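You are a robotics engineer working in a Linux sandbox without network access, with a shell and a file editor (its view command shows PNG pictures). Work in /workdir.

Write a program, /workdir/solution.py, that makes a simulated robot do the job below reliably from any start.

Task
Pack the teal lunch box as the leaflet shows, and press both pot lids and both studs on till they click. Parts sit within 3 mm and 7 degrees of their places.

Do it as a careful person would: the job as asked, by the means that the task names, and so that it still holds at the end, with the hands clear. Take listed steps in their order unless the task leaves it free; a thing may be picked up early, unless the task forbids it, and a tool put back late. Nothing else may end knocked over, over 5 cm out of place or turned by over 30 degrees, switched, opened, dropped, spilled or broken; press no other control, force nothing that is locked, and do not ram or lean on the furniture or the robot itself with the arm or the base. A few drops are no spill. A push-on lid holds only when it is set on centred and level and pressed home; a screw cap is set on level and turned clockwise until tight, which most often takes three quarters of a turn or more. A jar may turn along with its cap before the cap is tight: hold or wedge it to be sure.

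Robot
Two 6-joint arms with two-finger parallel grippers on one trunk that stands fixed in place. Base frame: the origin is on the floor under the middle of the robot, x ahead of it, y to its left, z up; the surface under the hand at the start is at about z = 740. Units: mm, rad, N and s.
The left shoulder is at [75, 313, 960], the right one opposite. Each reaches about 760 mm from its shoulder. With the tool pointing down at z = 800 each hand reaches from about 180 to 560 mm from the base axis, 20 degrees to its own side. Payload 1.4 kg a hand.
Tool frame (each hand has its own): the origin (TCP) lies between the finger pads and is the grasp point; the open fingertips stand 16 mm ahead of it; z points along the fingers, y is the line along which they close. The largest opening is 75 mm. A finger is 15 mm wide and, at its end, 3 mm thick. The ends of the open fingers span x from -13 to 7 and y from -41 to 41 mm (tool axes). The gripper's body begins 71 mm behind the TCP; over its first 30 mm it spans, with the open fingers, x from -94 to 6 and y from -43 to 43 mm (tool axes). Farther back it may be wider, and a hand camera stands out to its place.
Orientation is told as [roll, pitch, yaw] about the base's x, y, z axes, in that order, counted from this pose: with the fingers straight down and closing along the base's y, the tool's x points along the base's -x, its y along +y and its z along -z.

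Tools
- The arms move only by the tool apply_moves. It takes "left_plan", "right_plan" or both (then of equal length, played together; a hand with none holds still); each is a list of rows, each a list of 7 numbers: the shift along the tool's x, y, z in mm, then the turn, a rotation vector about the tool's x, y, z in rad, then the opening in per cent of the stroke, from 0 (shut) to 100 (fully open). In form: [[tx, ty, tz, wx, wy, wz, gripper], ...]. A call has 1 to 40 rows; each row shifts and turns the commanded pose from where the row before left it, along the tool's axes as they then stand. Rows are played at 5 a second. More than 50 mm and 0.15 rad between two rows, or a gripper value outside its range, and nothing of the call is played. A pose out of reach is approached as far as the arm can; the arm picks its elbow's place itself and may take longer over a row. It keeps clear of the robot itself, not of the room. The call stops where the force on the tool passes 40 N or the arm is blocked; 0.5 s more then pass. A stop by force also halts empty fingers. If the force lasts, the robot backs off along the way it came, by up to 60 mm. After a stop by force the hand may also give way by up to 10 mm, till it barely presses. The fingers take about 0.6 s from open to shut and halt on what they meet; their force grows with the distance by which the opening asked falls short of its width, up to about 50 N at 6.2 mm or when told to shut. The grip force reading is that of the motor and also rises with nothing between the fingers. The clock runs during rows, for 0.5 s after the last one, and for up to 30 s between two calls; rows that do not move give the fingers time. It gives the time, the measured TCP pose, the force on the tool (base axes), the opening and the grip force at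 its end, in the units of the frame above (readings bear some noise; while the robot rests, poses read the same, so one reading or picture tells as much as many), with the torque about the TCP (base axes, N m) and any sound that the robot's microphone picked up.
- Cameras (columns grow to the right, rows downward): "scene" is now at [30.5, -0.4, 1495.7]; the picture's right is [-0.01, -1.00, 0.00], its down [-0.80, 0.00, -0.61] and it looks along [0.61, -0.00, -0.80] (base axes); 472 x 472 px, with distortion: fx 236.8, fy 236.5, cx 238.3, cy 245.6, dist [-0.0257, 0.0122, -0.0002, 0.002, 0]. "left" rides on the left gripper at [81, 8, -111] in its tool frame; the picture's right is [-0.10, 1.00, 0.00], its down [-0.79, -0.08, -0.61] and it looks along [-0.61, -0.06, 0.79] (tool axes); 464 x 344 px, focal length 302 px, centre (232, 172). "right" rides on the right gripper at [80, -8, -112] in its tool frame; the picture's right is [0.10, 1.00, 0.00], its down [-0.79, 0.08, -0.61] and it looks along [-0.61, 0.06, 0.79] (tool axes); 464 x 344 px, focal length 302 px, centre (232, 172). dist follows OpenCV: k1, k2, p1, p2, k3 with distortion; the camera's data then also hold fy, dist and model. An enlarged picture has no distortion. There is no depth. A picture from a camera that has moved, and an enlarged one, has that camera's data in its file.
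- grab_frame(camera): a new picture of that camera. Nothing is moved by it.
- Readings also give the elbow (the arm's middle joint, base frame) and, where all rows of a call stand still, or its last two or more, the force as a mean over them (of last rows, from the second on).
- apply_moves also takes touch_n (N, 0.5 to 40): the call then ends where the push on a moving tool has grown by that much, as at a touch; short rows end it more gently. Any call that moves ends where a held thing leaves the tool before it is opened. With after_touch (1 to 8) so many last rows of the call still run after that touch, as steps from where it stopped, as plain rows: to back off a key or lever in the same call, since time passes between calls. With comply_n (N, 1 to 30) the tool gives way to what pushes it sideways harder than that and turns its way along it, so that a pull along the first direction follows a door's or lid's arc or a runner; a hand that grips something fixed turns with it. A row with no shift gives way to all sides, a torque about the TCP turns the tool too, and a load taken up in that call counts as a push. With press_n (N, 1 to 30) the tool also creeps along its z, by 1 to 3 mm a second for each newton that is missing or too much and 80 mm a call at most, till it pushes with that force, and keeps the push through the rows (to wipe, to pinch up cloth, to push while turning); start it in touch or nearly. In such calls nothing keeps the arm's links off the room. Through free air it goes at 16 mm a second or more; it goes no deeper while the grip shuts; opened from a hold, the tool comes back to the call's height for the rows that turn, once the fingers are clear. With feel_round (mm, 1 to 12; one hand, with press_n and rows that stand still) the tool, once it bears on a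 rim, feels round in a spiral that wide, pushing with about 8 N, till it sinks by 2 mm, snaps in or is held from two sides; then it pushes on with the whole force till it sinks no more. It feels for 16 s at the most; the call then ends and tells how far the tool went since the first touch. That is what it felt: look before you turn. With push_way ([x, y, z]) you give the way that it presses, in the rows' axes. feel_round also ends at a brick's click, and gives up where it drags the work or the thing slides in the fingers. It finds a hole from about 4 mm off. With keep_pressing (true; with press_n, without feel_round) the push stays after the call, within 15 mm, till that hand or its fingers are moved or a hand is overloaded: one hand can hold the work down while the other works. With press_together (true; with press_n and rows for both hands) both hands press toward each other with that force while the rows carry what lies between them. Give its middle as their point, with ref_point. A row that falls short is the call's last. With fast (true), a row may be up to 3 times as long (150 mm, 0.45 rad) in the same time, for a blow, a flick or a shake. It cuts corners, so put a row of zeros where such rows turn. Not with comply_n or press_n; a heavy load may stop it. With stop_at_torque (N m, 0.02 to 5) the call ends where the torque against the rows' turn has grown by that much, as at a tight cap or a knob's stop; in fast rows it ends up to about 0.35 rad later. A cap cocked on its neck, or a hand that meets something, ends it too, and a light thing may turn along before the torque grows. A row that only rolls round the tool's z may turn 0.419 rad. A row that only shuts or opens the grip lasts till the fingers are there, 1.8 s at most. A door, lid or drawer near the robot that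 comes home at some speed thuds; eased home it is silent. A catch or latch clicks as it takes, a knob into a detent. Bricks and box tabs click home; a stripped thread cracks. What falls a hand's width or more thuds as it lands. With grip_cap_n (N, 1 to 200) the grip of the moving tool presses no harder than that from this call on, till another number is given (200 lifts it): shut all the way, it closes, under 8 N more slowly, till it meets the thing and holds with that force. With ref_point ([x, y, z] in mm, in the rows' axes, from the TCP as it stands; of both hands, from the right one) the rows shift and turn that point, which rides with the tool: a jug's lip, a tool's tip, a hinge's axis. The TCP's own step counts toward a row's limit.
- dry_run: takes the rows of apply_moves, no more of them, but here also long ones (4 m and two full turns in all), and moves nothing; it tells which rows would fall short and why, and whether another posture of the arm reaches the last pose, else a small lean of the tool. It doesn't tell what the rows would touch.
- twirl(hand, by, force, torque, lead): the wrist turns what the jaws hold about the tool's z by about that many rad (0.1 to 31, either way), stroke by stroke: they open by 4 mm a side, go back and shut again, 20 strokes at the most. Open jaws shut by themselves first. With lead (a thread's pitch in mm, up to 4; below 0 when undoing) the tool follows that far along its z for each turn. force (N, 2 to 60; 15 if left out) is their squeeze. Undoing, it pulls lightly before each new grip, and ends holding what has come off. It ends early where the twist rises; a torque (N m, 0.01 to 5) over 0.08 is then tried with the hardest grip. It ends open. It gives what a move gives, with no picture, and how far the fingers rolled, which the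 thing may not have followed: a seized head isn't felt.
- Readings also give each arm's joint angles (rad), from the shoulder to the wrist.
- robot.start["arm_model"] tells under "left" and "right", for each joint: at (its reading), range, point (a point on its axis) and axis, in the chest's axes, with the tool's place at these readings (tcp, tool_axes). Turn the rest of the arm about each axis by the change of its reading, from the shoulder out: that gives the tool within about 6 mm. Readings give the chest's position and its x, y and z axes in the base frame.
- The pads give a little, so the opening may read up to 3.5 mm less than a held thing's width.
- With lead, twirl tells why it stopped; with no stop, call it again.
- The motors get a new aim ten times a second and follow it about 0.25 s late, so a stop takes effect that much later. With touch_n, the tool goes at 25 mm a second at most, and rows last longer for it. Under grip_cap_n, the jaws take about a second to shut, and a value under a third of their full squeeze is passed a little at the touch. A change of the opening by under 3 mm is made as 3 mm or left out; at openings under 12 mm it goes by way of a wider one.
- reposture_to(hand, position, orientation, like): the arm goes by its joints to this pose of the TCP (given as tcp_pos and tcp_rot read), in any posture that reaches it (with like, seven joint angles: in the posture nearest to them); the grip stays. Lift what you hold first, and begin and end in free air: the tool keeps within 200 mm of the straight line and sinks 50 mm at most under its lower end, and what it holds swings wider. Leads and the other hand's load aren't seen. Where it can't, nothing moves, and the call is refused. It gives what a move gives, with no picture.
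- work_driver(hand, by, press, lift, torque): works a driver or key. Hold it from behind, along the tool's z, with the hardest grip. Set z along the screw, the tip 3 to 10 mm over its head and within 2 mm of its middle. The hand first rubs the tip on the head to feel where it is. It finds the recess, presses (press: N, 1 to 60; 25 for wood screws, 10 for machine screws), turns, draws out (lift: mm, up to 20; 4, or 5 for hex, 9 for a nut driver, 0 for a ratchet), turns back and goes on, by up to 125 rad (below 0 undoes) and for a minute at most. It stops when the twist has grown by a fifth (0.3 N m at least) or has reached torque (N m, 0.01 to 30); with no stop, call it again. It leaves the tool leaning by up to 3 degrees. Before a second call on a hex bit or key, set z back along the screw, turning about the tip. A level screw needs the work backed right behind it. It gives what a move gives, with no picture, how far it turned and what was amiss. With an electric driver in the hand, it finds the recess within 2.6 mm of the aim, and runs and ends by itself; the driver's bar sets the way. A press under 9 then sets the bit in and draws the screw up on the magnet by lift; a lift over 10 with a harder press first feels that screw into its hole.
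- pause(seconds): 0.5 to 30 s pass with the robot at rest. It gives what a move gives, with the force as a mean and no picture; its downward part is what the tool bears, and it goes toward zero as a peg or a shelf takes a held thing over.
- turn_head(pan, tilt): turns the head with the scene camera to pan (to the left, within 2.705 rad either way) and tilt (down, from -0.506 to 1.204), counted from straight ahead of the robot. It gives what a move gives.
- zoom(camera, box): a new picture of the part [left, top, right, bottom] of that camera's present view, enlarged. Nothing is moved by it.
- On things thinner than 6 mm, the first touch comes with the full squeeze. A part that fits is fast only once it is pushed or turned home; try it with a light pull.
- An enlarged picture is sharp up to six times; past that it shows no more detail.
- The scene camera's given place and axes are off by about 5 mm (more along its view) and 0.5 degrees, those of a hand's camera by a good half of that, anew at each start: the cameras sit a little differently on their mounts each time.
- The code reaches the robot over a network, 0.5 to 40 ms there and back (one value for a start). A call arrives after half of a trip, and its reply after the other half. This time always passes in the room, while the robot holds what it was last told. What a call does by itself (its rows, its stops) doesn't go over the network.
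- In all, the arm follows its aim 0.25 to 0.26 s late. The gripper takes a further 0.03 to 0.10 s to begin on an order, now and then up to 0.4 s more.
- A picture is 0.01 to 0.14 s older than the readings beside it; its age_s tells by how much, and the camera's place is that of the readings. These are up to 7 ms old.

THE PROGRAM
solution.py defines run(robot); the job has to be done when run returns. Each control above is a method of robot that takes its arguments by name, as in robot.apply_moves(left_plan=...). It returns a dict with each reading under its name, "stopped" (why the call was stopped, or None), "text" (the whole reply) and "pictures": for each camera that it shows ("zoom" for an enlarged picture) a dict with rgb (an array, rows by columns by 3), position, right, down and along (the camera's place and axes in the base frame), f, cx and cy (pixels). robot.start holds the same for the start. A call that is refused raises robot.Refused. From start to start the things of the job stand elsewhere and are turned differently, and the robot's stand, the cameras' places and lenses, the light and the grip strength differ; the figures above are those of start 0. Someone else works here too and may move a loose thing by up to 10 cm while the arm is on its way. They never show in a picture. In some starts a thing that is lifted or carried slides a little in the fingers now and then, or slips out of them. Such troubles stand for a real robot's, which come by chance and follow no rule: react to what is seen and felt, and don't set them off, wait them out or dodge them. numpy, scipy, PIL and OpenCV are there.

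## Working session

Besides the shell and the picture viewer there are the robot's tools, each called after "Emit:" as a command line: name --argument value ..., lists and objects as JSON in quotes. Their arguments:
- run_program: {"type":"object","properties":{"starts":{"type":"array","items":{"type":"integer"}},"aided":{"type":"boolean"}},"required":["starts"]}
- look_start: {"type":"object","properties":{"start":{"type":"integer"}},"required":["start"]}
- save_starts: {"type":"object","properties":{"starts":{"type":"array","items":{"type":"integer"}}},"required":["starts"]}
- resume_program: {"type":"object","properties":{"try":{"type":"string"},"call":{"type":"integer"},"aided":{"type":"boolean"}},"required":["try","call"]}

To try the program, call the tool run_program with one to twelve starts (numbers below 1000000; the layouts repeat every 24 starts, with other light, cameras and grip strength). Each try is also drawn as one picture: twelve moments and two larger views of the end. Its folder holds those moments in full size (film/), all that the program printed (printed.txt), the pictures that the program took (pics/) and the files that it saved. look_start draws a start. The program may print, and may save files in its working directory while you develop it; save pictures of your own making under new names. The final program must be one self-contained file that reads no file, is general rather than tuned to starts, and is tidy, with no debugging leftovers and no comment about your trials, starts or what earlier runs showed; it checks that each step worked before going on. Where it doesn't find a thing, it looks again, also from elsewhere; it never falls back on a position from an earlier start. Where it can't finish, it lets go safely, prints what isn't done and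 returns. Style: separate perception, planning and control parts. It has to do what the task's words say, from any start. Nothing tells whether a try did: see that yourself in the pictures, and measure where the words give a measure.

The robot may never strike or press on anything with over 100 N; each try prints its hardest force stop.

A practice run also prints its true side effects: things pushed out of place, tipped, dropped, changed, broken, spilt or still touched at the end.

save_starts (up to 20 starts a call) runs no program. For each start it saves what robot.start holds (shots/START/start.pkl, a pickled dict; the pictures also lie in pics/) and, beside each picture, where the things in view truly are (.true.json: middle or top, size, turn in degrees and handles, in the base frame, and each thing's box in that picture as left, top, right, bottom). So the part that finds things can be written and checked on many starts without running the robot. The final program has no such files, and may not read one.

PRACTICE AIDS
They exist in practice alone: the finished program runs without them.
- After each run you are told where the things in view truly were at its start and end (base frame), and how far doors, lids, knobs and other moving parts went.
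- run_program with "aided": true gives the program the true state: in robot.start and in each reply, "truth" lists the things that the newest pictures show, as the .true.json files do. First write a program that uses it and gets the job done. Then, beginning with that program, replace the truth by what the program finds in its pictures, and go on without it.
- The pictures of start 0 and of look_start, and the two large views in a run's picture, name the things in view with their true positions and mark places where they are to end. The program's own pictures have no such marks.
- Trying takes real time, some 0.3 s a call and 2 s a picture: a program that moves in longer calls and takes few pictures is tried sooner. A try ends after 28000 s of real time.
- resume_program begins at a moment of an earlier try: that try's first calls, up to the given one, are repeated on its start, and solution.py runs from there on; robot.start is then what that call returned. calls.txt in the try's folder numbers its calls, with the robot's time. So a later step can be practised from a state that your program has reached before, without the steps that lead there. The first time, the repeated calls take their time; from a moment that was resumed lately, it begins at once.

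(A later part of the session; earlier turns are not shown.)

Emit:
run_program --starts '[0,1,2,3,4,5,6,7,8,9,10,11]' --aided true

```text
start 0: the program ran to its end; ended at 29 s after 41 calls; force stops 0; side effects: none; picture: runs/008_start0/film.png
truly, at the start (base frame, mm): teal lunch box middle [513.0, 111.0, 765.0], turned -93.0 degrees; ice pack middle [618.0, 487.0, 775.0], turned -90.0 degrees; divider middle [546.0, 315.0, 775.0], turned -90.0 degrees; divider middle [581.0, 315.0, 775.0], turned -90.0 degrees; divider middle [616.0, 315.0, 775.0], turned -90.0 degrees; ham sandwich middle [531.0, 603.0, 769.0], turned 77.0 degrees; ham sandwich middle [368.0, 158.0, 763.0], turned -69.0 degrees; cheese block middle [685.0, 529.0, 762.0], turned 81.0 degrees; flapjack middle [458.0, 307.0, 771.0], turned -90.0 degrees; cucumber chunk middle [341.0, 349.0, 762.0], turned 36.0 degrees; red pot middle [542.0, 475.0, 771.0], turned -90.0 degrees; yellow pot middle [542.0, 393.0, 771.0], turned -90.0 degrees; clear lunch box lid middle [566.0, -203.0, 778.0], turned -90.0 degrees; red pot lid middle [452.0, -88.0, 756.0], turned -90.0 degrees; yellow pot lid middle [323.0, 53.0, 746.0], turned -1.0 degrees; press stud middle [373.0, -265.0, 750.0], turned -69.0 degrees
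truly, at the end (base frame, mm): teal lunch box middle [513.0, 111.0, 765.0], turned -93.0 degrees; ice pack middle [618.0, 487.0, 775.0], turned -90.0 degrees; divider middle [546.0, 315.0, 775.0], turned -90.0 degrees; divider middle [581.0, 315.0, 775.0], turned -90.0 degrees; divider middle [616.0, 315.0, 775.0], turned -90.0 degrees; ham sandwich middle [368.0, 158.0, 763.0], turned -69.0 degrees; cheese block middle [685.0, 529.0, 762.0], turned 81.0 degrees; flapjack middle [458.0, 307.0, 771.0], turned -90.0 degrees; cucumber chunk middle [341.0, 349.0, 762.0], turned 36.0 degrees; red pot middle [542.0, 475.0, 771.0], turned -90.0 degrees; yellow pot middle [542.0, 393.0, 771.0], turned -90.0 degrees; clear lunch box lid middle [566.0, -203.0, 778.0], turned -90.0 degrees; red pot lid middle [452.0, -88.0, 756.0], turned -90.0 degrees; yellow pot lid middle [323.0, 53.0, 746.0], turned -1.0 degrees; press stud middle [373.0, -265.0, 750.0], turned -69.0 degrees; press stud middle [318.0, -347.0, 750.0], turned 124.0 degrees

start 1: the program ran to its end; ended at 45 s after 43 calls; force stops 0; side effects: none; picture: runs/008_start1/film.png
truly, at the start (base frame, mm): teal lunch box middle [515.0, 12.0, 765.0], turned -90.0 degrees; ice pack middle [573.0, 510.0, 765.0], turned 177.0 degrees; divider middle [552.0, 207.0, 775.0], turned -91.0 degrees; divider middle [587.0, 206.0, 775.0], turned -91.0 degrees; divider middle [622.0, 206.0, 775.0], turned -91.0 degrees; ham sandwich middle [281.0, 267.0, 763.0], turned 76.0 degrees; ham sandwich middle [301.0, 401.0, 763.0], turned 162.0 degrees; cheese block middle [484.0, 377.0, 772.0], turned 55.0 degrees; flapjack middle [463.0, 200.0, 771.0], turned -91.0 degrees; cucumber chunk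 middle [359.0, 166.0, 762.0], turned -130.0 degrees; red pot middle [568.0, 366.0, 771.0], turned -128.0 degrees; yellow pot middle [549.0, 285.0, 771.0], turned -91.0 degrees; clear lunch box lid middle [566.0, -303.0, 778.0], turned -90.0 degrees; red pot lid middle [452.0, -188.0, 756.0], turned -90.0 degrees; yellow pot lid middle [311.0, 50.0, 746.0], turned 41.0 degrees; press stud middle [308.0, -371.0, 750.0], turned -134.0 degrees
truly, at the end (base frame, mm): teal lunch box middle [515.0, 12.0, 765.0], turned -90.0 degrees; ice pack middle [573.0, 510.0, 765.0], turned 177.0 degrees; divider middle [552.0, 207.0, 775.0], turned -91.0 degrees; divider middle [587.0, 206.0, 775.0], turned -91.0 degrees; divider middle [622.0, 206.0, 775.0], turned -91.0 degrees; ham sandwich middle [281.0, 267.0, 763.0], turned 76.0 degrees; ham sandwich middle [301.0, 401.0, 763.0], turned 162.0 degrees; cheese block middle [484.0, 377.0, 772.0], turned 55.0 degrees; flapjack middle [463.0, 200.0, 771.0], turned -91.0 degrees; cucumber chunk middle [359.0, 166.0, 762.0], turned -130.0 degrees; red pot middle [568.0, 366.0, 771.0], turned -128.0 degrees; yellow pot middle [549.0, 285.0, 771.0], turned -91.0 degrees; clear lunch box lid middle [566.0, -303.0, 778.0], turned -90.0 degrees; red pot lid middle [452.0, -188.0, 756.0], turned -90.0 degrees; yellow pot lid middle [311.0, 50.0, 746.0], turned 41.0 degrees; press stud middle [308.0, -371.0, 750.0], turned -134.0 degrees

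start 2: the program ran to its end; ended at 48 s after 43 calls; force stops 0; side effects: none; picture: runs/008_start2/film.png
truly, at the start (base frame, mm): teal lunch box middle [465.0, 162.0, 765.0], turned -90.0 degrees; ice pack middle [634.0, 553.0, 765.0], turned 97.0 degrees; divider middle [494.0, 365.0, 775.0], turned -90.0 degrees; divider middle [530.0, 365.0, 775.0], turned -90.0 degrees; divider middle [564.0, 365.0, 775.0], turned -90.0 degrees; ham sandwich middle [523.0, 569.0, 773.0], turned 77.0 degrees; ham sandwich middle [299.0, 425.0, 763.0], turned 162.0 degrees; cheese block middle [264.0, 204.0, 762.0], turned 145.0 degrees; flapjack middle [408.0, 357.0, 771.0], turned -90.0 degrees; cucumber chunk middle [530.0, 661.0, 762.0], turned 106.0 degrees; red pot middle [638.0, 381.0, 761.0], turned -116.0 degrees; yellow pot middle [492.0, 443.0, 771.0], turned -90.0 degrees; clear lunch box lid middle [520.0, -155.0, 778.0], turned -93.0 degrees; red pot lid middle [413.0, -34.0, 756.0], turned -93.0 degrees; yellow pot lid middle [362.0, -122.0, 754.0], turned -78.0 degrees; press stud middle [666.0, 17.0, 750.0], turned 71.0 degrees
truly, at the end (base frame, mm): teal lunch box middle [465.0, 162.0, 765.0], turned -90.0 degrees; ice pack middle [634.0, 553.0, 765.0], turned 97.0 degrees; divider middle [494.0, 365.0, 775.0], turned -90.0 degrees; divider middle [530.0, 365.0, 775.0], turned -90.0 degrees; divider middle [564.0, 365.0, 775.0], turned -90.0 degrees; ham sandwich middle [523.0, 569.0, 773.0], turned 77.0 degrees; ham sandwich middle [299.0, 425.0, 763.0], turned 162.0 degrees; cheese block middle [264.0, 204.0, 762.0], turned 145.0 degrees; flapjack middle [408.0, 357.0, 771.0], turned -90.0 degrees; cucumber chunk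 middle [530.0, 661.0, 762.0], turned 106.0 degrees; red pot middle [638.0, 381.0, 761.0], turned -116.0 degrees; yellow pot middle [492.0, 443.0, 771.0], turned -90.0 degrees; clear lunch box lid middle [520.0, -155.0, 778.0], turned -93.0 degrees; red pot lid middle [413.0, -34.0, 756.0], turned -93.0 degrees; yellow pot lid middle [362.0, -122.0, 754.0], turned -78.0 degrees; press stud middle [666.0, 17.0, 750.0], turned 71.0 degrees

start 3: the program ran to its end; ended at 45 s after 45 calls; force stops 0; side effects: none; picture: runs/008_start3/film.png
truly, at the start (base frame, mm): teal lunch box middle [455.0, -44.0, 765.0], turned -91.0 degrees; ice pack middle [568.0, 337.0, 775.0], turned -90.0 degrees; divider middle [496.0, 165.0, 775.0], turned -90.0 degrees; divider middle [531.0, 165.0, 775.0], turned -90.0 degrees; divider middle [566.0, 165.0, 775.0], turned -90.0 degrees; ham sandwich middle [635.0, 247.0, 763.0], turned -102.0 degrees; ham sandwich middle [336.0, 176.0, 768.0], turned 75.0 degrees; cheese block middle [328.0, 258.0, 762.0], turned -109.0 degrees; flapjack middle [408.0, 157.0, 771.0], turned -90.0 degrees; cucumber chunk middle [631.0, 421.0, 762.0], turned -75.0 degrees; red pot middle [464.0, 459.0, 765.0], turned 125.0 degrees; yellow pot middle [492.0, 243.0, 771.0], turned -90.0 degrees; clear lunch box lid middle [519.0, -355.0, 778.0], turned -89.0 degrees; red pot lid middle [403.0, -242.0, 756.0], turned -89.0 degrees; yellow pot lid middle [369.0, -346.0, 756.0], turned -69.0 degrees; press stud middle [307.0, -183.0, 750.0], turned -132.0 degrees
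truly, at the end (base frame, mm): teal lunch box middle [455.0, -44.0, 765.0], turned -91.0 degrees; ice pack middle [568.0, 337.0, 775.0], turned -90.0 degrees; divider middle [496.0, 165.0, 775.0], turned -90.0 degrees; divider middle [566.0, 165.0, 775.0], turned -90.0 degrees; ham sandwich middle [635.0, 247.0, 763.0], turned -102.0 degrees; ham sandwich middle [336.0, 176.0, 768.0], turned 75.0 degrees; cheese block middle [328.0, 258.0, 762.0], turned -109.0 degrees; flapjack middle [408.0, 157.0, 771.0], turned -90.0 degrees; cucumber chunk middle [631.0, 421.0, 762.0], turned -75.0 degrees; red pot middle [464.0, 459.0, 765.0], turned 125.0 degrees; yellow pot middle [492.0, 243.0, 771.0], turned -90.0 degrees; clear lunch box lid middle [519.0, -355.0, 778.0], turned -89.0 degrees; red pot lid middle [403.0, -242.0, 756.0], turned -89.0 degrees; press stud middle [307.0, -183.0, 750.0], turned -132.0 degrees; press stud middle [393.0, -482.0, 760.0], turned 62.0 degrees; food board middle [480.0, 277.0, 751.0], turned -90.0 degrees

start 4: the program ran to its end; ended at 51 s after 47 calls; force stops 0; side effects: none; picture: runs/008_start4/film.png
truly, at the start (base frame, mm): teal lunch box middle [491.0, 107.0, 765.0], turned -93.0 degrees; ice pack middle [686.0, 348.0, 765.0], turned 76.0 degrees; divider middle [546.0, 315.0, 775.0], turned -90.0 degrees; divider middle [581.0, 315.0, 775.0], turned -90.0 degrees; divider middle [616.0, 315.0, 775.0], turned -90.0 degrees; ham sandwich middle [311.0, 523.0, 763.0], turned 22.0 degrees; ham sandwich middle [335.0, 243.0, 763.0], turned 105.0 degrees; cheese block middle [542.0, 615.0, 756.0], turned -169.0 degrees; flapjack middle [458.0, 307.0, 771.0], turned -90.0 degrees; cucumber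 chunk middle [340.0, 321.0, 762.0], turned 131.0 degrees; red pot middle [542.0, 475.0, 771.0], turned -90.0 degrees; yellow pot middle [542.0, 393.0, 771.0], turned -90.0 degrees; clear lunch box lid middle [566.0, -203.0, 778.0], turned -90.0 degrees; red pot lid middle [452.0, -88.0, 756.0], turned -90.0 degrees; yellow pot lid middle [384.0, -251.0, 746.0], turned -4.0 degrees; press stud middle [454.0, -300.0, 760.0], turned -113.0 degrees
truly, at the end (base frame, mm): teal lunch box middle [491.0, 107.0, 765.0], turned -93.0 degrees; ice pack middle [686.0, 348.0, 765.0], turned 76.0 degrees; divider middle [546.0, 315.0, 775.0], turned -90.0 degrees; divider middle [581.0, 315.0, 775.0], turned -90.0 degrees; divider middle [616.0, 315.0, 775.0], turned -90.0 degrees; ham sandwich middle [311.0, 523.0, 763.0], turned 22.0 degrees; ham sandwich middle [335.0, 243.0, 763.0], turned 105.0 degrees; cheese block middle [542.0, 615.0, 756.0], turned -169.0 degrees; flapjack middle [458.0, 307.0, 771.0], turned -90.0 degrees; cucumber chunk middle [340.0, 321.0, 762.0], turned 131.0 degrees; red pot middle [542.0, 475.0, 771.0], turned -90.0 degrees; yellow pot middle [542.0, 393.0, 771.0], turned -90.0 degrees; clear lunch box lid middle [566.0, -203.0, 778.0], turned -90.0 degrees; red pot lid middle [452.0, -88.0, 756.0], turned -90.0 degrees; yellow pot lid middle [384.0, -251.0, 746.0], turned -4.0 degrees; press stud middle [454.0, -300.0, 760.0], turned -113.0 degrees

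start 5: the program ran to its end; ended at 47 s after 41 calls; force stops 0; side effects: none; picture: runs/008_start5/film.png
truly, at the start (base frame, mm): teal lunch box middle [504.0, 16.0, 765.0], turned -93.0 degrees; ice pack middle [686.0, 464.0, 749.0], turned 120.0 degrees; divider middle [546.0, 215.0, 775.0], turned -90.0 degrees; divider middle [581.0, 215.0, 775.0], turned -90.0 degrees; divider middle [616.0, 215.0, 775.0], turned -90.0 degrees; ham sandwich middle [428.0, 459.0, 773.0], turned -73.0 degrees; ham sandwich middle [383.0, 338.0, 768.0], turned 99.0 degrees; cheese block middle [343.0, 226.0, 762.0], turned -141.0 degrees; flapjack middle [458.0, 207.0, 771.0], turned -90.0 degrees; cucumber chunk middle [665.0, 282.0, 766.0], turned -115.0 degrees; red pot middle [542.0, 375.0, 771.0], turned -90.0 degrees; yellow pot middle [542.0, 293.0, 771.0], turned -90.0 degrees; clear lunch box lid middle [566.0, -303.0, 778.0], turned -90.0 degrees; red pot lid middle [452.0, -188.0, 756.0], turned -90.0 degrees; yellow pot lid middle [362.0, -55.0, 746.0], turned 87.0 degrees; press stud middle [358.0, -330.0, 750.0], turned -25.0 degrees
truly, at the end (base frame, mm): teal lunch box middle [504.0, 16.0, 765.0], turned -93.0 degrees; ice pack middle [686.0, 464.0, 749.0], turned 120.0 degrees; divider middle [546.0, 215.0, 775.0], turned -90.0 degrees; divider middle [581.0, 215.0, 775.0], turned -90.0 degrees; divider middle [616.0, 215.0, 775.0], turned -90.0 degrees; ham sandwich middle [428.0, 459.0, 773.0], turned -73.0 degrees; ham sandwich middle [383.0, 338.0, 768.0], turned 99.0 degrees; cheese block middle [343.0, 226.0, 762.0], turned -141.0 degrees; flapjack middle [458.0, 207.0, 771.0], turned -90.0 degrees; cucumber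 chunk middle [665.0, 282.0, 766.0], turned -115.0 degrees; red pot middle [542.0, 375.0, 771.0], turned -90.0 degrees; yellow pot middle [542.0, 293.0, 771.0], turned -90.0 degrees; clear lunch box lid middle [566.0, -303.0, 778.0], turned -90.0 degrees; red pot lid middle [452.0, -188.0, 756.0], turned -90.0 degrees; yellow pot lid middle [362.0, -55.0, 746.0], turned 87.0 degrees; press stud middle [358.0, -330.0, 750.0], turned -25.0 degrees

start 6: the program ran to its end; ended at 52 s after 45 calls; force stops 1, the hardest at 40 N; side effects: none; picture: runs/008_start6/film.png
truly, at the start (base frame, mm): teal lunch box middle [470.0, 63.0, 765.0], turned -86.0 degrees; ice pack middle [635.0, 453.0, 765.0], turned -84.0 degrees; divider middle [496.0, 265.0, 775.0], turned -90.0 degrees; divider middle [531.0, 265.0, 775.0], turned -90.0 degrees; divider middle [566.0, 265.0, 775.0], turned -90.0 degrees; ham sandwich middle [251.0, 435.0, 763.0], turned 55.0 degrees; ham sandwich middle [301.0, 253.0, 763.0], turned 98.0 degrees; cheese block middle [224.0, 308.0, 762.0], turned -31.0 degrees; flapjack middle [408.0, 257.0, 771.0], turned -90.0 degrees; cucumber chunk middle [422.0, 409.0, 772.0], turned -47.0 degrees; red pot middle [422.0, 521.0, 771.0], turned 167.0 degrees; yellow pot middle [492.0, 343.0, 771.0], turned -90.0 degrees; clear lunch box lid middle [516.0, -253.0, 778.0], turned -90.0 degrees; red pot lid middle [402.0, -138.0, 756.0], turned -90.0 degrees; yellow pot lid middle [212.0, -276.0, 746.0], turned -82.0 degrees; press stud middle [397.0, -226.0, 760.0], turned 145.0 degrees
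truly, at the end (base frame, mm): teal lunch box middle [522.0, 53.0, 765.0], turned -86.0 degrees; ice pack middle [635.0, 453.0, 765.0], turned -84.0 degrees; divider middle [496.0, 265.0, 775.0], turned -90.0 degrees; divider middle [531.0, 265.0, 775.0], turned -90.0 degrees; divider middle [566.0, 265.0, 775.0], turned -90.0 degrees; ham sandwich middle [251.0, 435.0, 763.0], turned 55.0 degrees; ham sandwich middle [301.0, 253.0, 763.0], turned 98.0 degrees; cheese block middle [224.0, 308.0, 762.0], turned -31.0 degrees; flapjack middle [408.0, 257.0, 771.0], turned -90.0 degrees; cucumber chunk middle [422.0, 409.0, 772.0], turned -47.0 degrees; red pot middle [422.0, 521.0, 771.0], turned 167.0 degrees; yellow pot middle [492.0, 343.0, 771.0], turned -90.0 degrees; clear lunch box lid middle [516.0, -253.0, 778.0], turned -90.0 degrees; red pot lid middle [402.0, -138.0, 756.0], turned -90.0 degrees; yellow pot lid middle [212.0, -276.0, 746.0], turned -82.0 degrees; press stud middle [397.0, -226.0, 760.0], turned 145.0 degrees
STOP stopped in row 10 (right hand): the force on the tool passed its limit at 40 N (the readings are from after the stop); the commanded pose is now the measured one

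start 7: the program ran to its end; ended at 28 s after 39 calls; force stops 0; side effects: none; picture: runs/008_start7/film.png
truly, at the start (base frame, mm): teal lunch box middle [515.0, 112.0, 765.0], turned -90.0 degrees; ice pack middle [684.0, 435.0, 765.0], turned 74.0 degrees; divider middle [546.0, 315.0, 775.0], turned -90.0 degrees; divider middle [581.0, 315.0, 775.0], turned -90.0 degrees; divider middle [616.0, 315.0, 775.0], turned -90.0 degrees; ham sandwich middle [458.0, 545.0, 773.0], turned -90.0 degrees; ham sandwich middle [310.0, 148.0, 763.0], turned -104.0 degrees; cheese block middle [710.0, 291.0, 762.0], turned -82.0 degrees; flapjack middle [458.0, 307.0, 771.0], turned -90.0 degrees; cucumber chunk middle [438.0, 373.0, 772.0], turned 71.0 degrees; red pot middle [355.0, 510.0, 761.0], turned -107.0 degrees; yellow pot middle [542.0, 393.0, 771.0], turned -90.0 degrees; clear lunch box lid middle [566.0, -203.0, 778.0], turned -90.0 degrees; red pot lid middle [452.0, -88.0, 756.0], turned -90.0 degrees; yellow pot lid middle [245.0, -234.0, 746.0], turned -173.0 degrees; press stud middle [653.0, -15.0, 750.0], turned 130.0 degrees
truly, at the end (base frame, mm): teal lunch box middle [515.0, 112.0, 765.0], turned -90.0 degrees; ice pack middle [684.0, 435.0, 765.0], turned 74.0 degrees; divider middle [546.0, 315.0, 775.0], turned -90.0 degrees; divider middle [581.0, 315.0, 775.0], turned -90.0 degrees; divider middle [616.0, 315.0, 775.0], turned -90.0 degrees; ham sandwich middle [458.0, 545.0, 773.0], turned -90.0 degrees; ham sandwich middle [310.0, 148.0, 763.0], turned -104.0 degrees; cheese block middle [710.0, 291.0, 762.0], turned -82.0 degrees; cucumber chunk middle [438.0, 373.0, 772.0], turned 71.0 degrees;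 red pot middle [355.0, 510.0, 761.0], turned -107.0 degrees; yellow pot middle [542.0, 393.0, 771.0], turned -90.0 degrees; clear lunch box lid middle [566.0, -203.0, 778.0], turned -90.0 degrees; red pot lid middle [452.0, -88.0, 756.0], turned -90.0 degrees; yellow pot lid middle [245.0, -234.0, 746.0], turned -173.0 degrees; press stud middle [653.0, -15.0, 750.0], turned 130.0 degrees; press stud middle [377.0, -277.0, 750.0], turned -177.0 degrees

start 8: the program ran to its end; ended at 49 s after 47 calls; force stops 0; side effects: none; picture: runs/008_start8/film.png
truly, at the start (base frame, mm): teal lunch box middle [462.0, 63.0, 765.0], turned -88.0 degrees; ice pack middle [505.0, 509.0, 775.0], turned -98.0 degrees; divider middle [496.0, 265.0, 775.0], turned -90.0 degrees; divider middle [531.0, 265.0, 775.0], turned -90.0 degrees; divider middle [566.0, 265.0, 775.0], turned -90.0 degrees; ham sandwich middle [186.0, 314.0, 763.0], turned -107.0 degrees; ham sandwich middle [391.0, 433.0, 773.0], turned 174.0 degrees; cheese block middle [323.0, 180.0, 762.0], turned 92.0 degrees; flapjack middle [408.0, 257.0, 771.0], turned -90.0 degrees; cucumber chunk middle [660.0, 329.0, 762.0], turned -10.0 degrees; red pot middle [346.0, 561.0, 761.0], turned -76.0 degrees; yellow pot middle [492.0, 343.0, 771.0], turned -90.0 degrees; clear lunch box lid middle [516.0, -253.0, 778.0], turned -90.0 degrees; red pot lid middle [402.0, -138.0, 756.0], turned -90.0 degrees; yellow pot lid middle [402.0, -218.0, 756.0], turned -90.0 degrees; press stud middle [332.0, -335.0, 750.0], turned -158.0 degrees
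truly, at the end (base frame, mm): teal lunch box middle [462.0, 63.0, 765.0], turned -88.0 degrees; ice pack middle [430.0, 526.0, 757.0], turned -88.0 degrees; divider middle [482.0, 283.0, 775.0], turned -83.0 degrees; divider middle [521.0, 288.0, 775.0], turned -83.0 degrees; divider middle [557.0, 293.0, 780.0], turned -81.0 degrees; ham sandwich middle [186.0, 314.0, 763.0], turned -107.0 degrees; ham sandwich middle [361.0, 437.0, 773.0], turned -178.0 degrees; cheese block middle [323.0, 180.0, 762.0], turned 92.0 degrees; flapjack middle [399.0, 264.0, 771.0], turned -82.0 degrees; cucumber chunk middle [661.0, 331.0, 762.0], turned -12.0 degrees; red pot middle [346.0, 561.0, 761.0], turned -76.0 degrees; yellow pot middle [472.0, 361.0, 771.0], turned -81.0 degrees; clear lunch box lid middle [516.0, -253.0, 778.0], turned -90.0 degrees; red pot lid middle [402.0, -138.0, 756.0], turned -90.0 degrees; yellow pot lid middle [402.0, -218.0, 756.0], turned -90.0 degrees; press stud middle [332.0, -335.0, 750.0], turned -158.0 degrees
STOP stopped in row 20 (left hand): the arm was blocked (hand on something outside); the commanded pose is now the measured one

start 9: the program ran to its end; ended at 39 s after 45 calls; force stops 2, the hardest at 40 N; side effects: lunch divider2 is still touched; picture: runs/008_start9/film.png
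truly, at the start (base frame, mm): teal lunch box middle [515.0, -38.0, 765.0], turned -90.0 degrees; ice pack middle [430.0, 468.0, 747.0], turned 165.0 degrees; divider middle [564.0, 162.0, 775.0], turned -87.0 degrees; divider middle [599.0, 164.0, 775.0], turned -87.0 degrees; divider middle [634.0, 165.0, 775.0], turned -87.0 degrees; ham sandwich middle [398.0, 237.0, 768.0], turned 102.0 degrees; ham sandwich middle [552.0, 415.0, 773.0], turned 98.0 degrees; cheese block middle [445.0, 361.0, 772.0], turned 88.0 degrees; flapjack middle [476.0, 150.0, 771.0], turned -87.0 degrees; cucumber chunk middle [354.0, 358.0, 762.0], turned -22.0 degrees; red pot middle [529.0, 335.0, 771.0], turned -75.0 degrees; yellow pot middle [556.0, 240.0, 771.0], turned -87.0 degrees; clear lunch box lid middle [566.0, -353.0, 778.0], turned -90.0 degrees; red pot lid middle [452.0, -238.0, 756.0], turned -90.0 degrees; yellow pot lid middle [281.0, -341.0, 746.0], turned 123.0 degrees; press stud middle [312.0, -124.0, 750.0], turned -134.0 degrees
truly, at the end (base frame, mm): teal lunch box middle [515.0, -38.0, 765.0], turned -90.0 degrees; ice pack middle [430.0, 468.0, 747.0], turned 165.0 degrees; divider middle [566.0, 161.0, 781.0], turned -86.0 degrees; divider middle [597.0, 164.0, 775.0], turned -87.0 degrees; divider middle [638.0, 166.0, 778.0], turned -87.0 degrees; ham sandwich middle [398.0, 237.0, 768.0], turned 102.0 degrees; ham sandwich middle [552.0, 415.0, 773.0], turned 98.0 degrees; cheese block middle [445.0, 360.0, 772.0], turned 88.0 degrees; flapjack middle [477.0, 150.0, 771.0], turned -87.0 degrees; cucumber chunk middle [354.0, 358.0, 762.0], turned -22.0 degrees; red pot middle [530.0, 334.0, 771.0], turned -74.0 degrees; yellow pot middle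 [556.0, 240.0, 771.0], turned -87.0 degrees; clear lunch box lid middle [566.0, -353.0, 778.0], turned -90.0 degrees; red pot lid middle [452.0, -238.0, 756.0], turned -90.0 degrees; yellow pot lid middle [281.0, -341.0, 746.0], turned 123.0 degrees; press stud middle [507.0, -542.0, 750.0], turned 12.0 degrees
STOP stopped in row 1 (left hand): the force on the tool passed its limit at 40 N (the readings are from after the stop); the commanded pose is now the measured one

start 10: the program ran to its end; ended at 46 s after 43 calls; force stops 0; side effects: none; picture: runs/008_start10/film.png
truly, at the start (base frame, mm): teal lunch box middle [515.0, 12.0, 765.0], turned -90.0 degrees; ice pack middle [470.0, 464.0, 775.0], turned 96.0 degrees; divider middle [556.0, 215.0, 775.0], turned -91.0 degrees; divider middle [591.0, 214.0, 775.0], turned -91.0 degrees; divider middle [626.0, 213.0, 775.0], turned -91.0 degrees; ham sandwich middle [398.0, 372.0, 768.0], turned -28.0 degrees; ham sandwich middle [316.0, 131.0, 763.0], turned 165.0 degrees; cheese block middle [346.0, 270.0, 762.0], turned -99.0 degrees; flapjack middle [468.0, 209.0, 771.0], turned -91.0 degrees; cucumber chunk middle [528.0, 436.0, 772.0], turned -102.0 degrees; red pot middle [395.0, 496.0, 761.0], turned 122.0 degrees; yellow pot middle [554.0, 293.0, 771.0], turned -91.0 degrees; clear lunch box lid middle [566.0, -303.0, 778.0], turned -90.0 degrees; red pot lid middle [452.0, -188.0, 756.0], turned -90.0 degrees; yellow pot lid middle [425.0, -347.0, 756.0], turned -35.0 degrees; press stud middle [358.0, -124.0, 750.0], turned -70.0 degrees
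truly, at the end (base frame, mm): teal lunch box middle [515.0, 12.0, 765.0], turned -90.0 degrees; ice pack middle [470.0, 464.0, 775.0], turned 96.0 degrees; divider middle [556.0, 215.0, 775.0], turned -91.0 degrees; divider middle [591.0, 214.0, 775.0], turned -91.0 degrees; divider middle [626.0, 213.0, 775.0], turned -91.0 degrees; ham sandwich middle [398.0, 372.0, 768.0], turned -28.0 degrees; ham sandwich middle [316.0, 131.0, 763.0], turned 165.0 degrees; cheese block middle [346.0, 270.0, 762.0], turned -99.0 degrees; flapjack middle [468.0, 209.0, 771.0], turned -91.0 degrees; cucumber chunk middle [528.0, 436.0, 772.0], turned -102.0 degrees; red pot middle [395.0, 496.0, 761.0], turned 122.0 degrees; yellow pot middle [554.0, 293.0, 771.0], turned -91.0 degrees; clear lunch box lid middle [566.0, -303.0, 778.0], turned -90.0 degrees; red pot lid middle [452.0, -188.0, 756.0], turned -90.0 degrees; yellow pot lid middle [425.0, -347.0, 756.0], turned -35.0 degrees; press stud middle [358.0, -124.0, 750.0], turned -70.0 degrees

start 11: the program ran to its end; ended at 49 s after 43 calls; force stops 0; side effects: none; picture: runs/008_start11/film.png
truly, at the start (base frame, mm): teal lunch box middle [489.0, 10.0, 765.0], turned -88.0 degrees; ice pack middle [618.0, 387.0, 775.0], turned -90.0 degrees; divider middle [546.0, 215.0, 775.0], turned -90.0 degrees; divider middle [581.0, 215.0, 775.0], turned -90.0 degrees; divider middle [616.0, 215.0, 775.0], turned -90.0 degrees; ham sandwich middle [322.0, 414.0, 763.0], turned 91.0 degrees; ham sandwich middle [389.0, 406.0, 769.0], turned 103.0 degrees; cheese block middle [271.0, 210.0, 762.0], turned -129.0 degrees; flapjack middle [458.0, 207.0, 771.0], turned -90.0 degrees; cucumber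 chunk middle [519.0, 470.0, 772.0], turned -99.0 degrees; red pot middle [549.0, 392.0, 771.0], turned -69.0 degrees; yellow pot middle [542.0, 293.0, 771.0], turned -90.0 degrees; clear lunch box lid middle [566.0, -303.0, 778.0], turned -90.0 degrees; red pot lid middle [452.0, -188.0, 756.0], turned -90.0 degrees; yellow pot lid middle [267.0, -347.0, 746.0], turned 65.0 degrees; press stud middle [364.0, -435.0, 750.0], turned 2.0 degrees
truly, at the end (base frame, mm): teal lunch box middle [489.0, 10.0, 765.0], turned -88.0 degrees; ice pack middle [618.0, 387.0, 775.0], turned -90.0 degrees; divider middle [546.0, 215.0, 775.0], turned -90.0 degrees; divider middle [581.0, 215.0, 775.0], turned -90.0 degrees; divider middle [616.0, 215.0, 775.0], turned -90.0 degrees; ham sandwich middle [322.0, 414.0, 763.0], turned 91.0 degrees; ham sandwich middle [389.0, 406.0, 769.0], turned 103.0 degrees; cheese block middle [271.0, 210.0, 762.0], turned -129.0 degrees; flapjack middle [458.0, 207.0, 771.0], turned -90.0 degrees; cucumber chunk middle [519.0, 470.0, 772.0], turned -99.0 degrees; red pot middle [549.0, 392.0, 771.0], turned -69.0 degrees; yellow pot middle [542.0, 293.0, 771.0], turned -90.0 degrees; clear lunch box lid middle [566.0, -303.0, 778.0], turned -90.0 degrees; red pot lid middle [452.0, -188.0, 756.0], turned -90.0 degrees; yellow pot lid middle [267.0, -347.0, 746.0], turned 65.0 degrees; press stud middle [364.0, -435.0, 750.0], turned 2.0 degrees
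```

```bash
cd /workdir; ls runs
```

```text
002_start0
003_start0
004_start0
005_start0
005_start4
005_start7
006_start0
006_start8
007_start1
007_start3
008_start0
008_start1
008_start10
008_start11
008_start2
008_start3
008_start4
008_start5
008_start6
008_start7
008_start8
008_start9
```

```bash
cd /workdir; ls -la . src dev runs | head -150
```

```text
.:
total 64
drwxr-xr-x  9 agent agent  4096 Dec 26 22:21 .
drwxr-xr-x 22 root  root   4096 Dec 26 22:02 ..
drwxr-xr-x  2 agent agent  4096 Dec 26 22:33 dev
-rw-r--r--  1 agent agent   635 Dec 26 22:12 mont.py
drwxr-xr-x  2 agent agent  4096 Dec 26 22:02 pics
drwxr-xr-x 24 agent agent  4096 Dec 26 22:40 runs
drwxr-xr-x 14 agent agent  4096 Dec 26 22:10 shots
-rw-r--r--  1 agent agent 12494 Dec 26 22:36 solution.py
drwxr-xr-x  2 agent agent  4096 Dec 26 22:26 src
drwxr-xr-x  3 agent agent  4096 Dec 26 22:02 start0
drwxr-xr-x  2 agent agent  4096 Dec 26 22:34 tmp
-rw-r--r--  1 agent agent   813 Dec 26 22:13 truth.py

dev:
total 68
drwxr-xr-x 2 agent agent 4096 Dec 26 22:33 .
drwxr-xr-x 9 agent agent 4096 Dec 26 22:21 ..
-rw-r--r-- 1 agent agent 2094 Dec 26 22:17 base0.py
-rw-r--r-- 1 agent agent 2083 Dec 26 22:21 base1.py
-rw-r--r-- 1 agent agent 2762 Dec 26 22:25 boxfit.py
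-rw-r--r-- 1 agent agent 1868 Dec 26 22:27 boxfit2.py
-rw-r--r-- 1 agent agent  716 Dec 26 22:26 boxfit3.py
-rw-r--r-- 1 agent agent 1483 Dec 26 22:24 common.py
-rw-r--r-- 1 agent agent 3638 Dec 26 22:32 finger.py
-rw-r--r-- 1 agent agent 2921 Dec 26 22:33 finger2.py
-rw-r--r-- 1 agent agent 1759 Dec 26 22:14 kin.py
-rw-r--r-- 1 agent agent 1849 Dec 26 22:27 kinfit.py
-rw-r--r-- 1 agent agent 1019 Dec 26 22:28 kinfit2.py
-rw-r--r-- 1 agent agent 2622 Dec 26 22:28 kinfit3.py
-rw-r--r-- 1 agent agent 1131 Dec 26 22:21 t1.py
-rw-r--r-- 1 agent agent 5169 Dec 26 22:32 vis0.py

runs:
total 96
drwxr-xr-x 24 agent agent 4096 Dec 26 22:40 .
drwxr-xr-x  9 agent agent 4096 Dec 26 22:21 ..
drwxr-xr-x  4 agent agent 4096 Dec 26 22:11 002_start0
drwxr-xr-x  4 agent agent 4096 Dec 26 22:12 003_start0
drwxr-xr-x  4 agent agent 4096 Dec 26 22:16 004_start0
drwxr-xr-x  4 agent agent 4096 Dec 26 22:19 005_start0
drwxr-xr-x  4 agent agent 4096 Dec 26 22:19 005_start4
drwxr-xr-x  4 agent agent 4096 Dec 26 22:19 005_start7
drwxr-xr-x  4 agent agent 4096 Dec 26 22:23 006_start0
drwxr-xr-x  4 agent agent 4096 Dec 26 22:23 006_start8
drwxr-xr-x  4 agent agent 4096 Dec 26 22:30 007_start1
drwxr-xr-x  4 agent agent 4096 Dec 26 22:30 007_start3
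drwxr-xr-x  4 agent agent 4096 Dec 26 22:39 008_start0
drwxr-xr-x  4 agent agent 4096 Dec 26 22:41 008_start1
drwxr-xr-x  4 agent agent 4096 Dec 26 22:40 008_start10
drwxr-xr-x  4 agent agent 4096 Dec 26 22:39 008_start11
drwxr-xr-x  4 agent agent 4096 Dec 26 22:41 008_start2
drwxr-xr-x  4 agent agent 4096 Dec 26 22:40 008_start3
drwxr-xr-x  4 agent agent 4096 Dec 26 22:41 008_start4
drwxr-xr-x  4 agent agent 4096 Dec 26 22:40 008_start5
drwxr-xr-x  4 agent agent 4096 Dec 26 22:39 008_start6
drwxr-xr-x  4 agent agent 4096 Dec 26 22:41 008_start7
drwxr-xr-x  4 agent agent 4096 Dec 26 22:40 008_start8
drwxr-xr-x  4 agent agent 4096 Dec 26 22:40 008_start9

src:
total 24
drwxr-xr-x 2 agent agent 4096 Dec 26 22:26 .
drwxr-xr-x 9 agent agent 4096 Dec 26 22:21 ..
-rw-r--r-- 1 agent agent  214 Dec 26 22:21 _head.py
-rw-r--r-- 1 agent agent 4519 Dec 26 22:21 a_geom.py
-rw-r--r-- 1 agent agent 3083 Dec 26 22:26 b_kin.py
```

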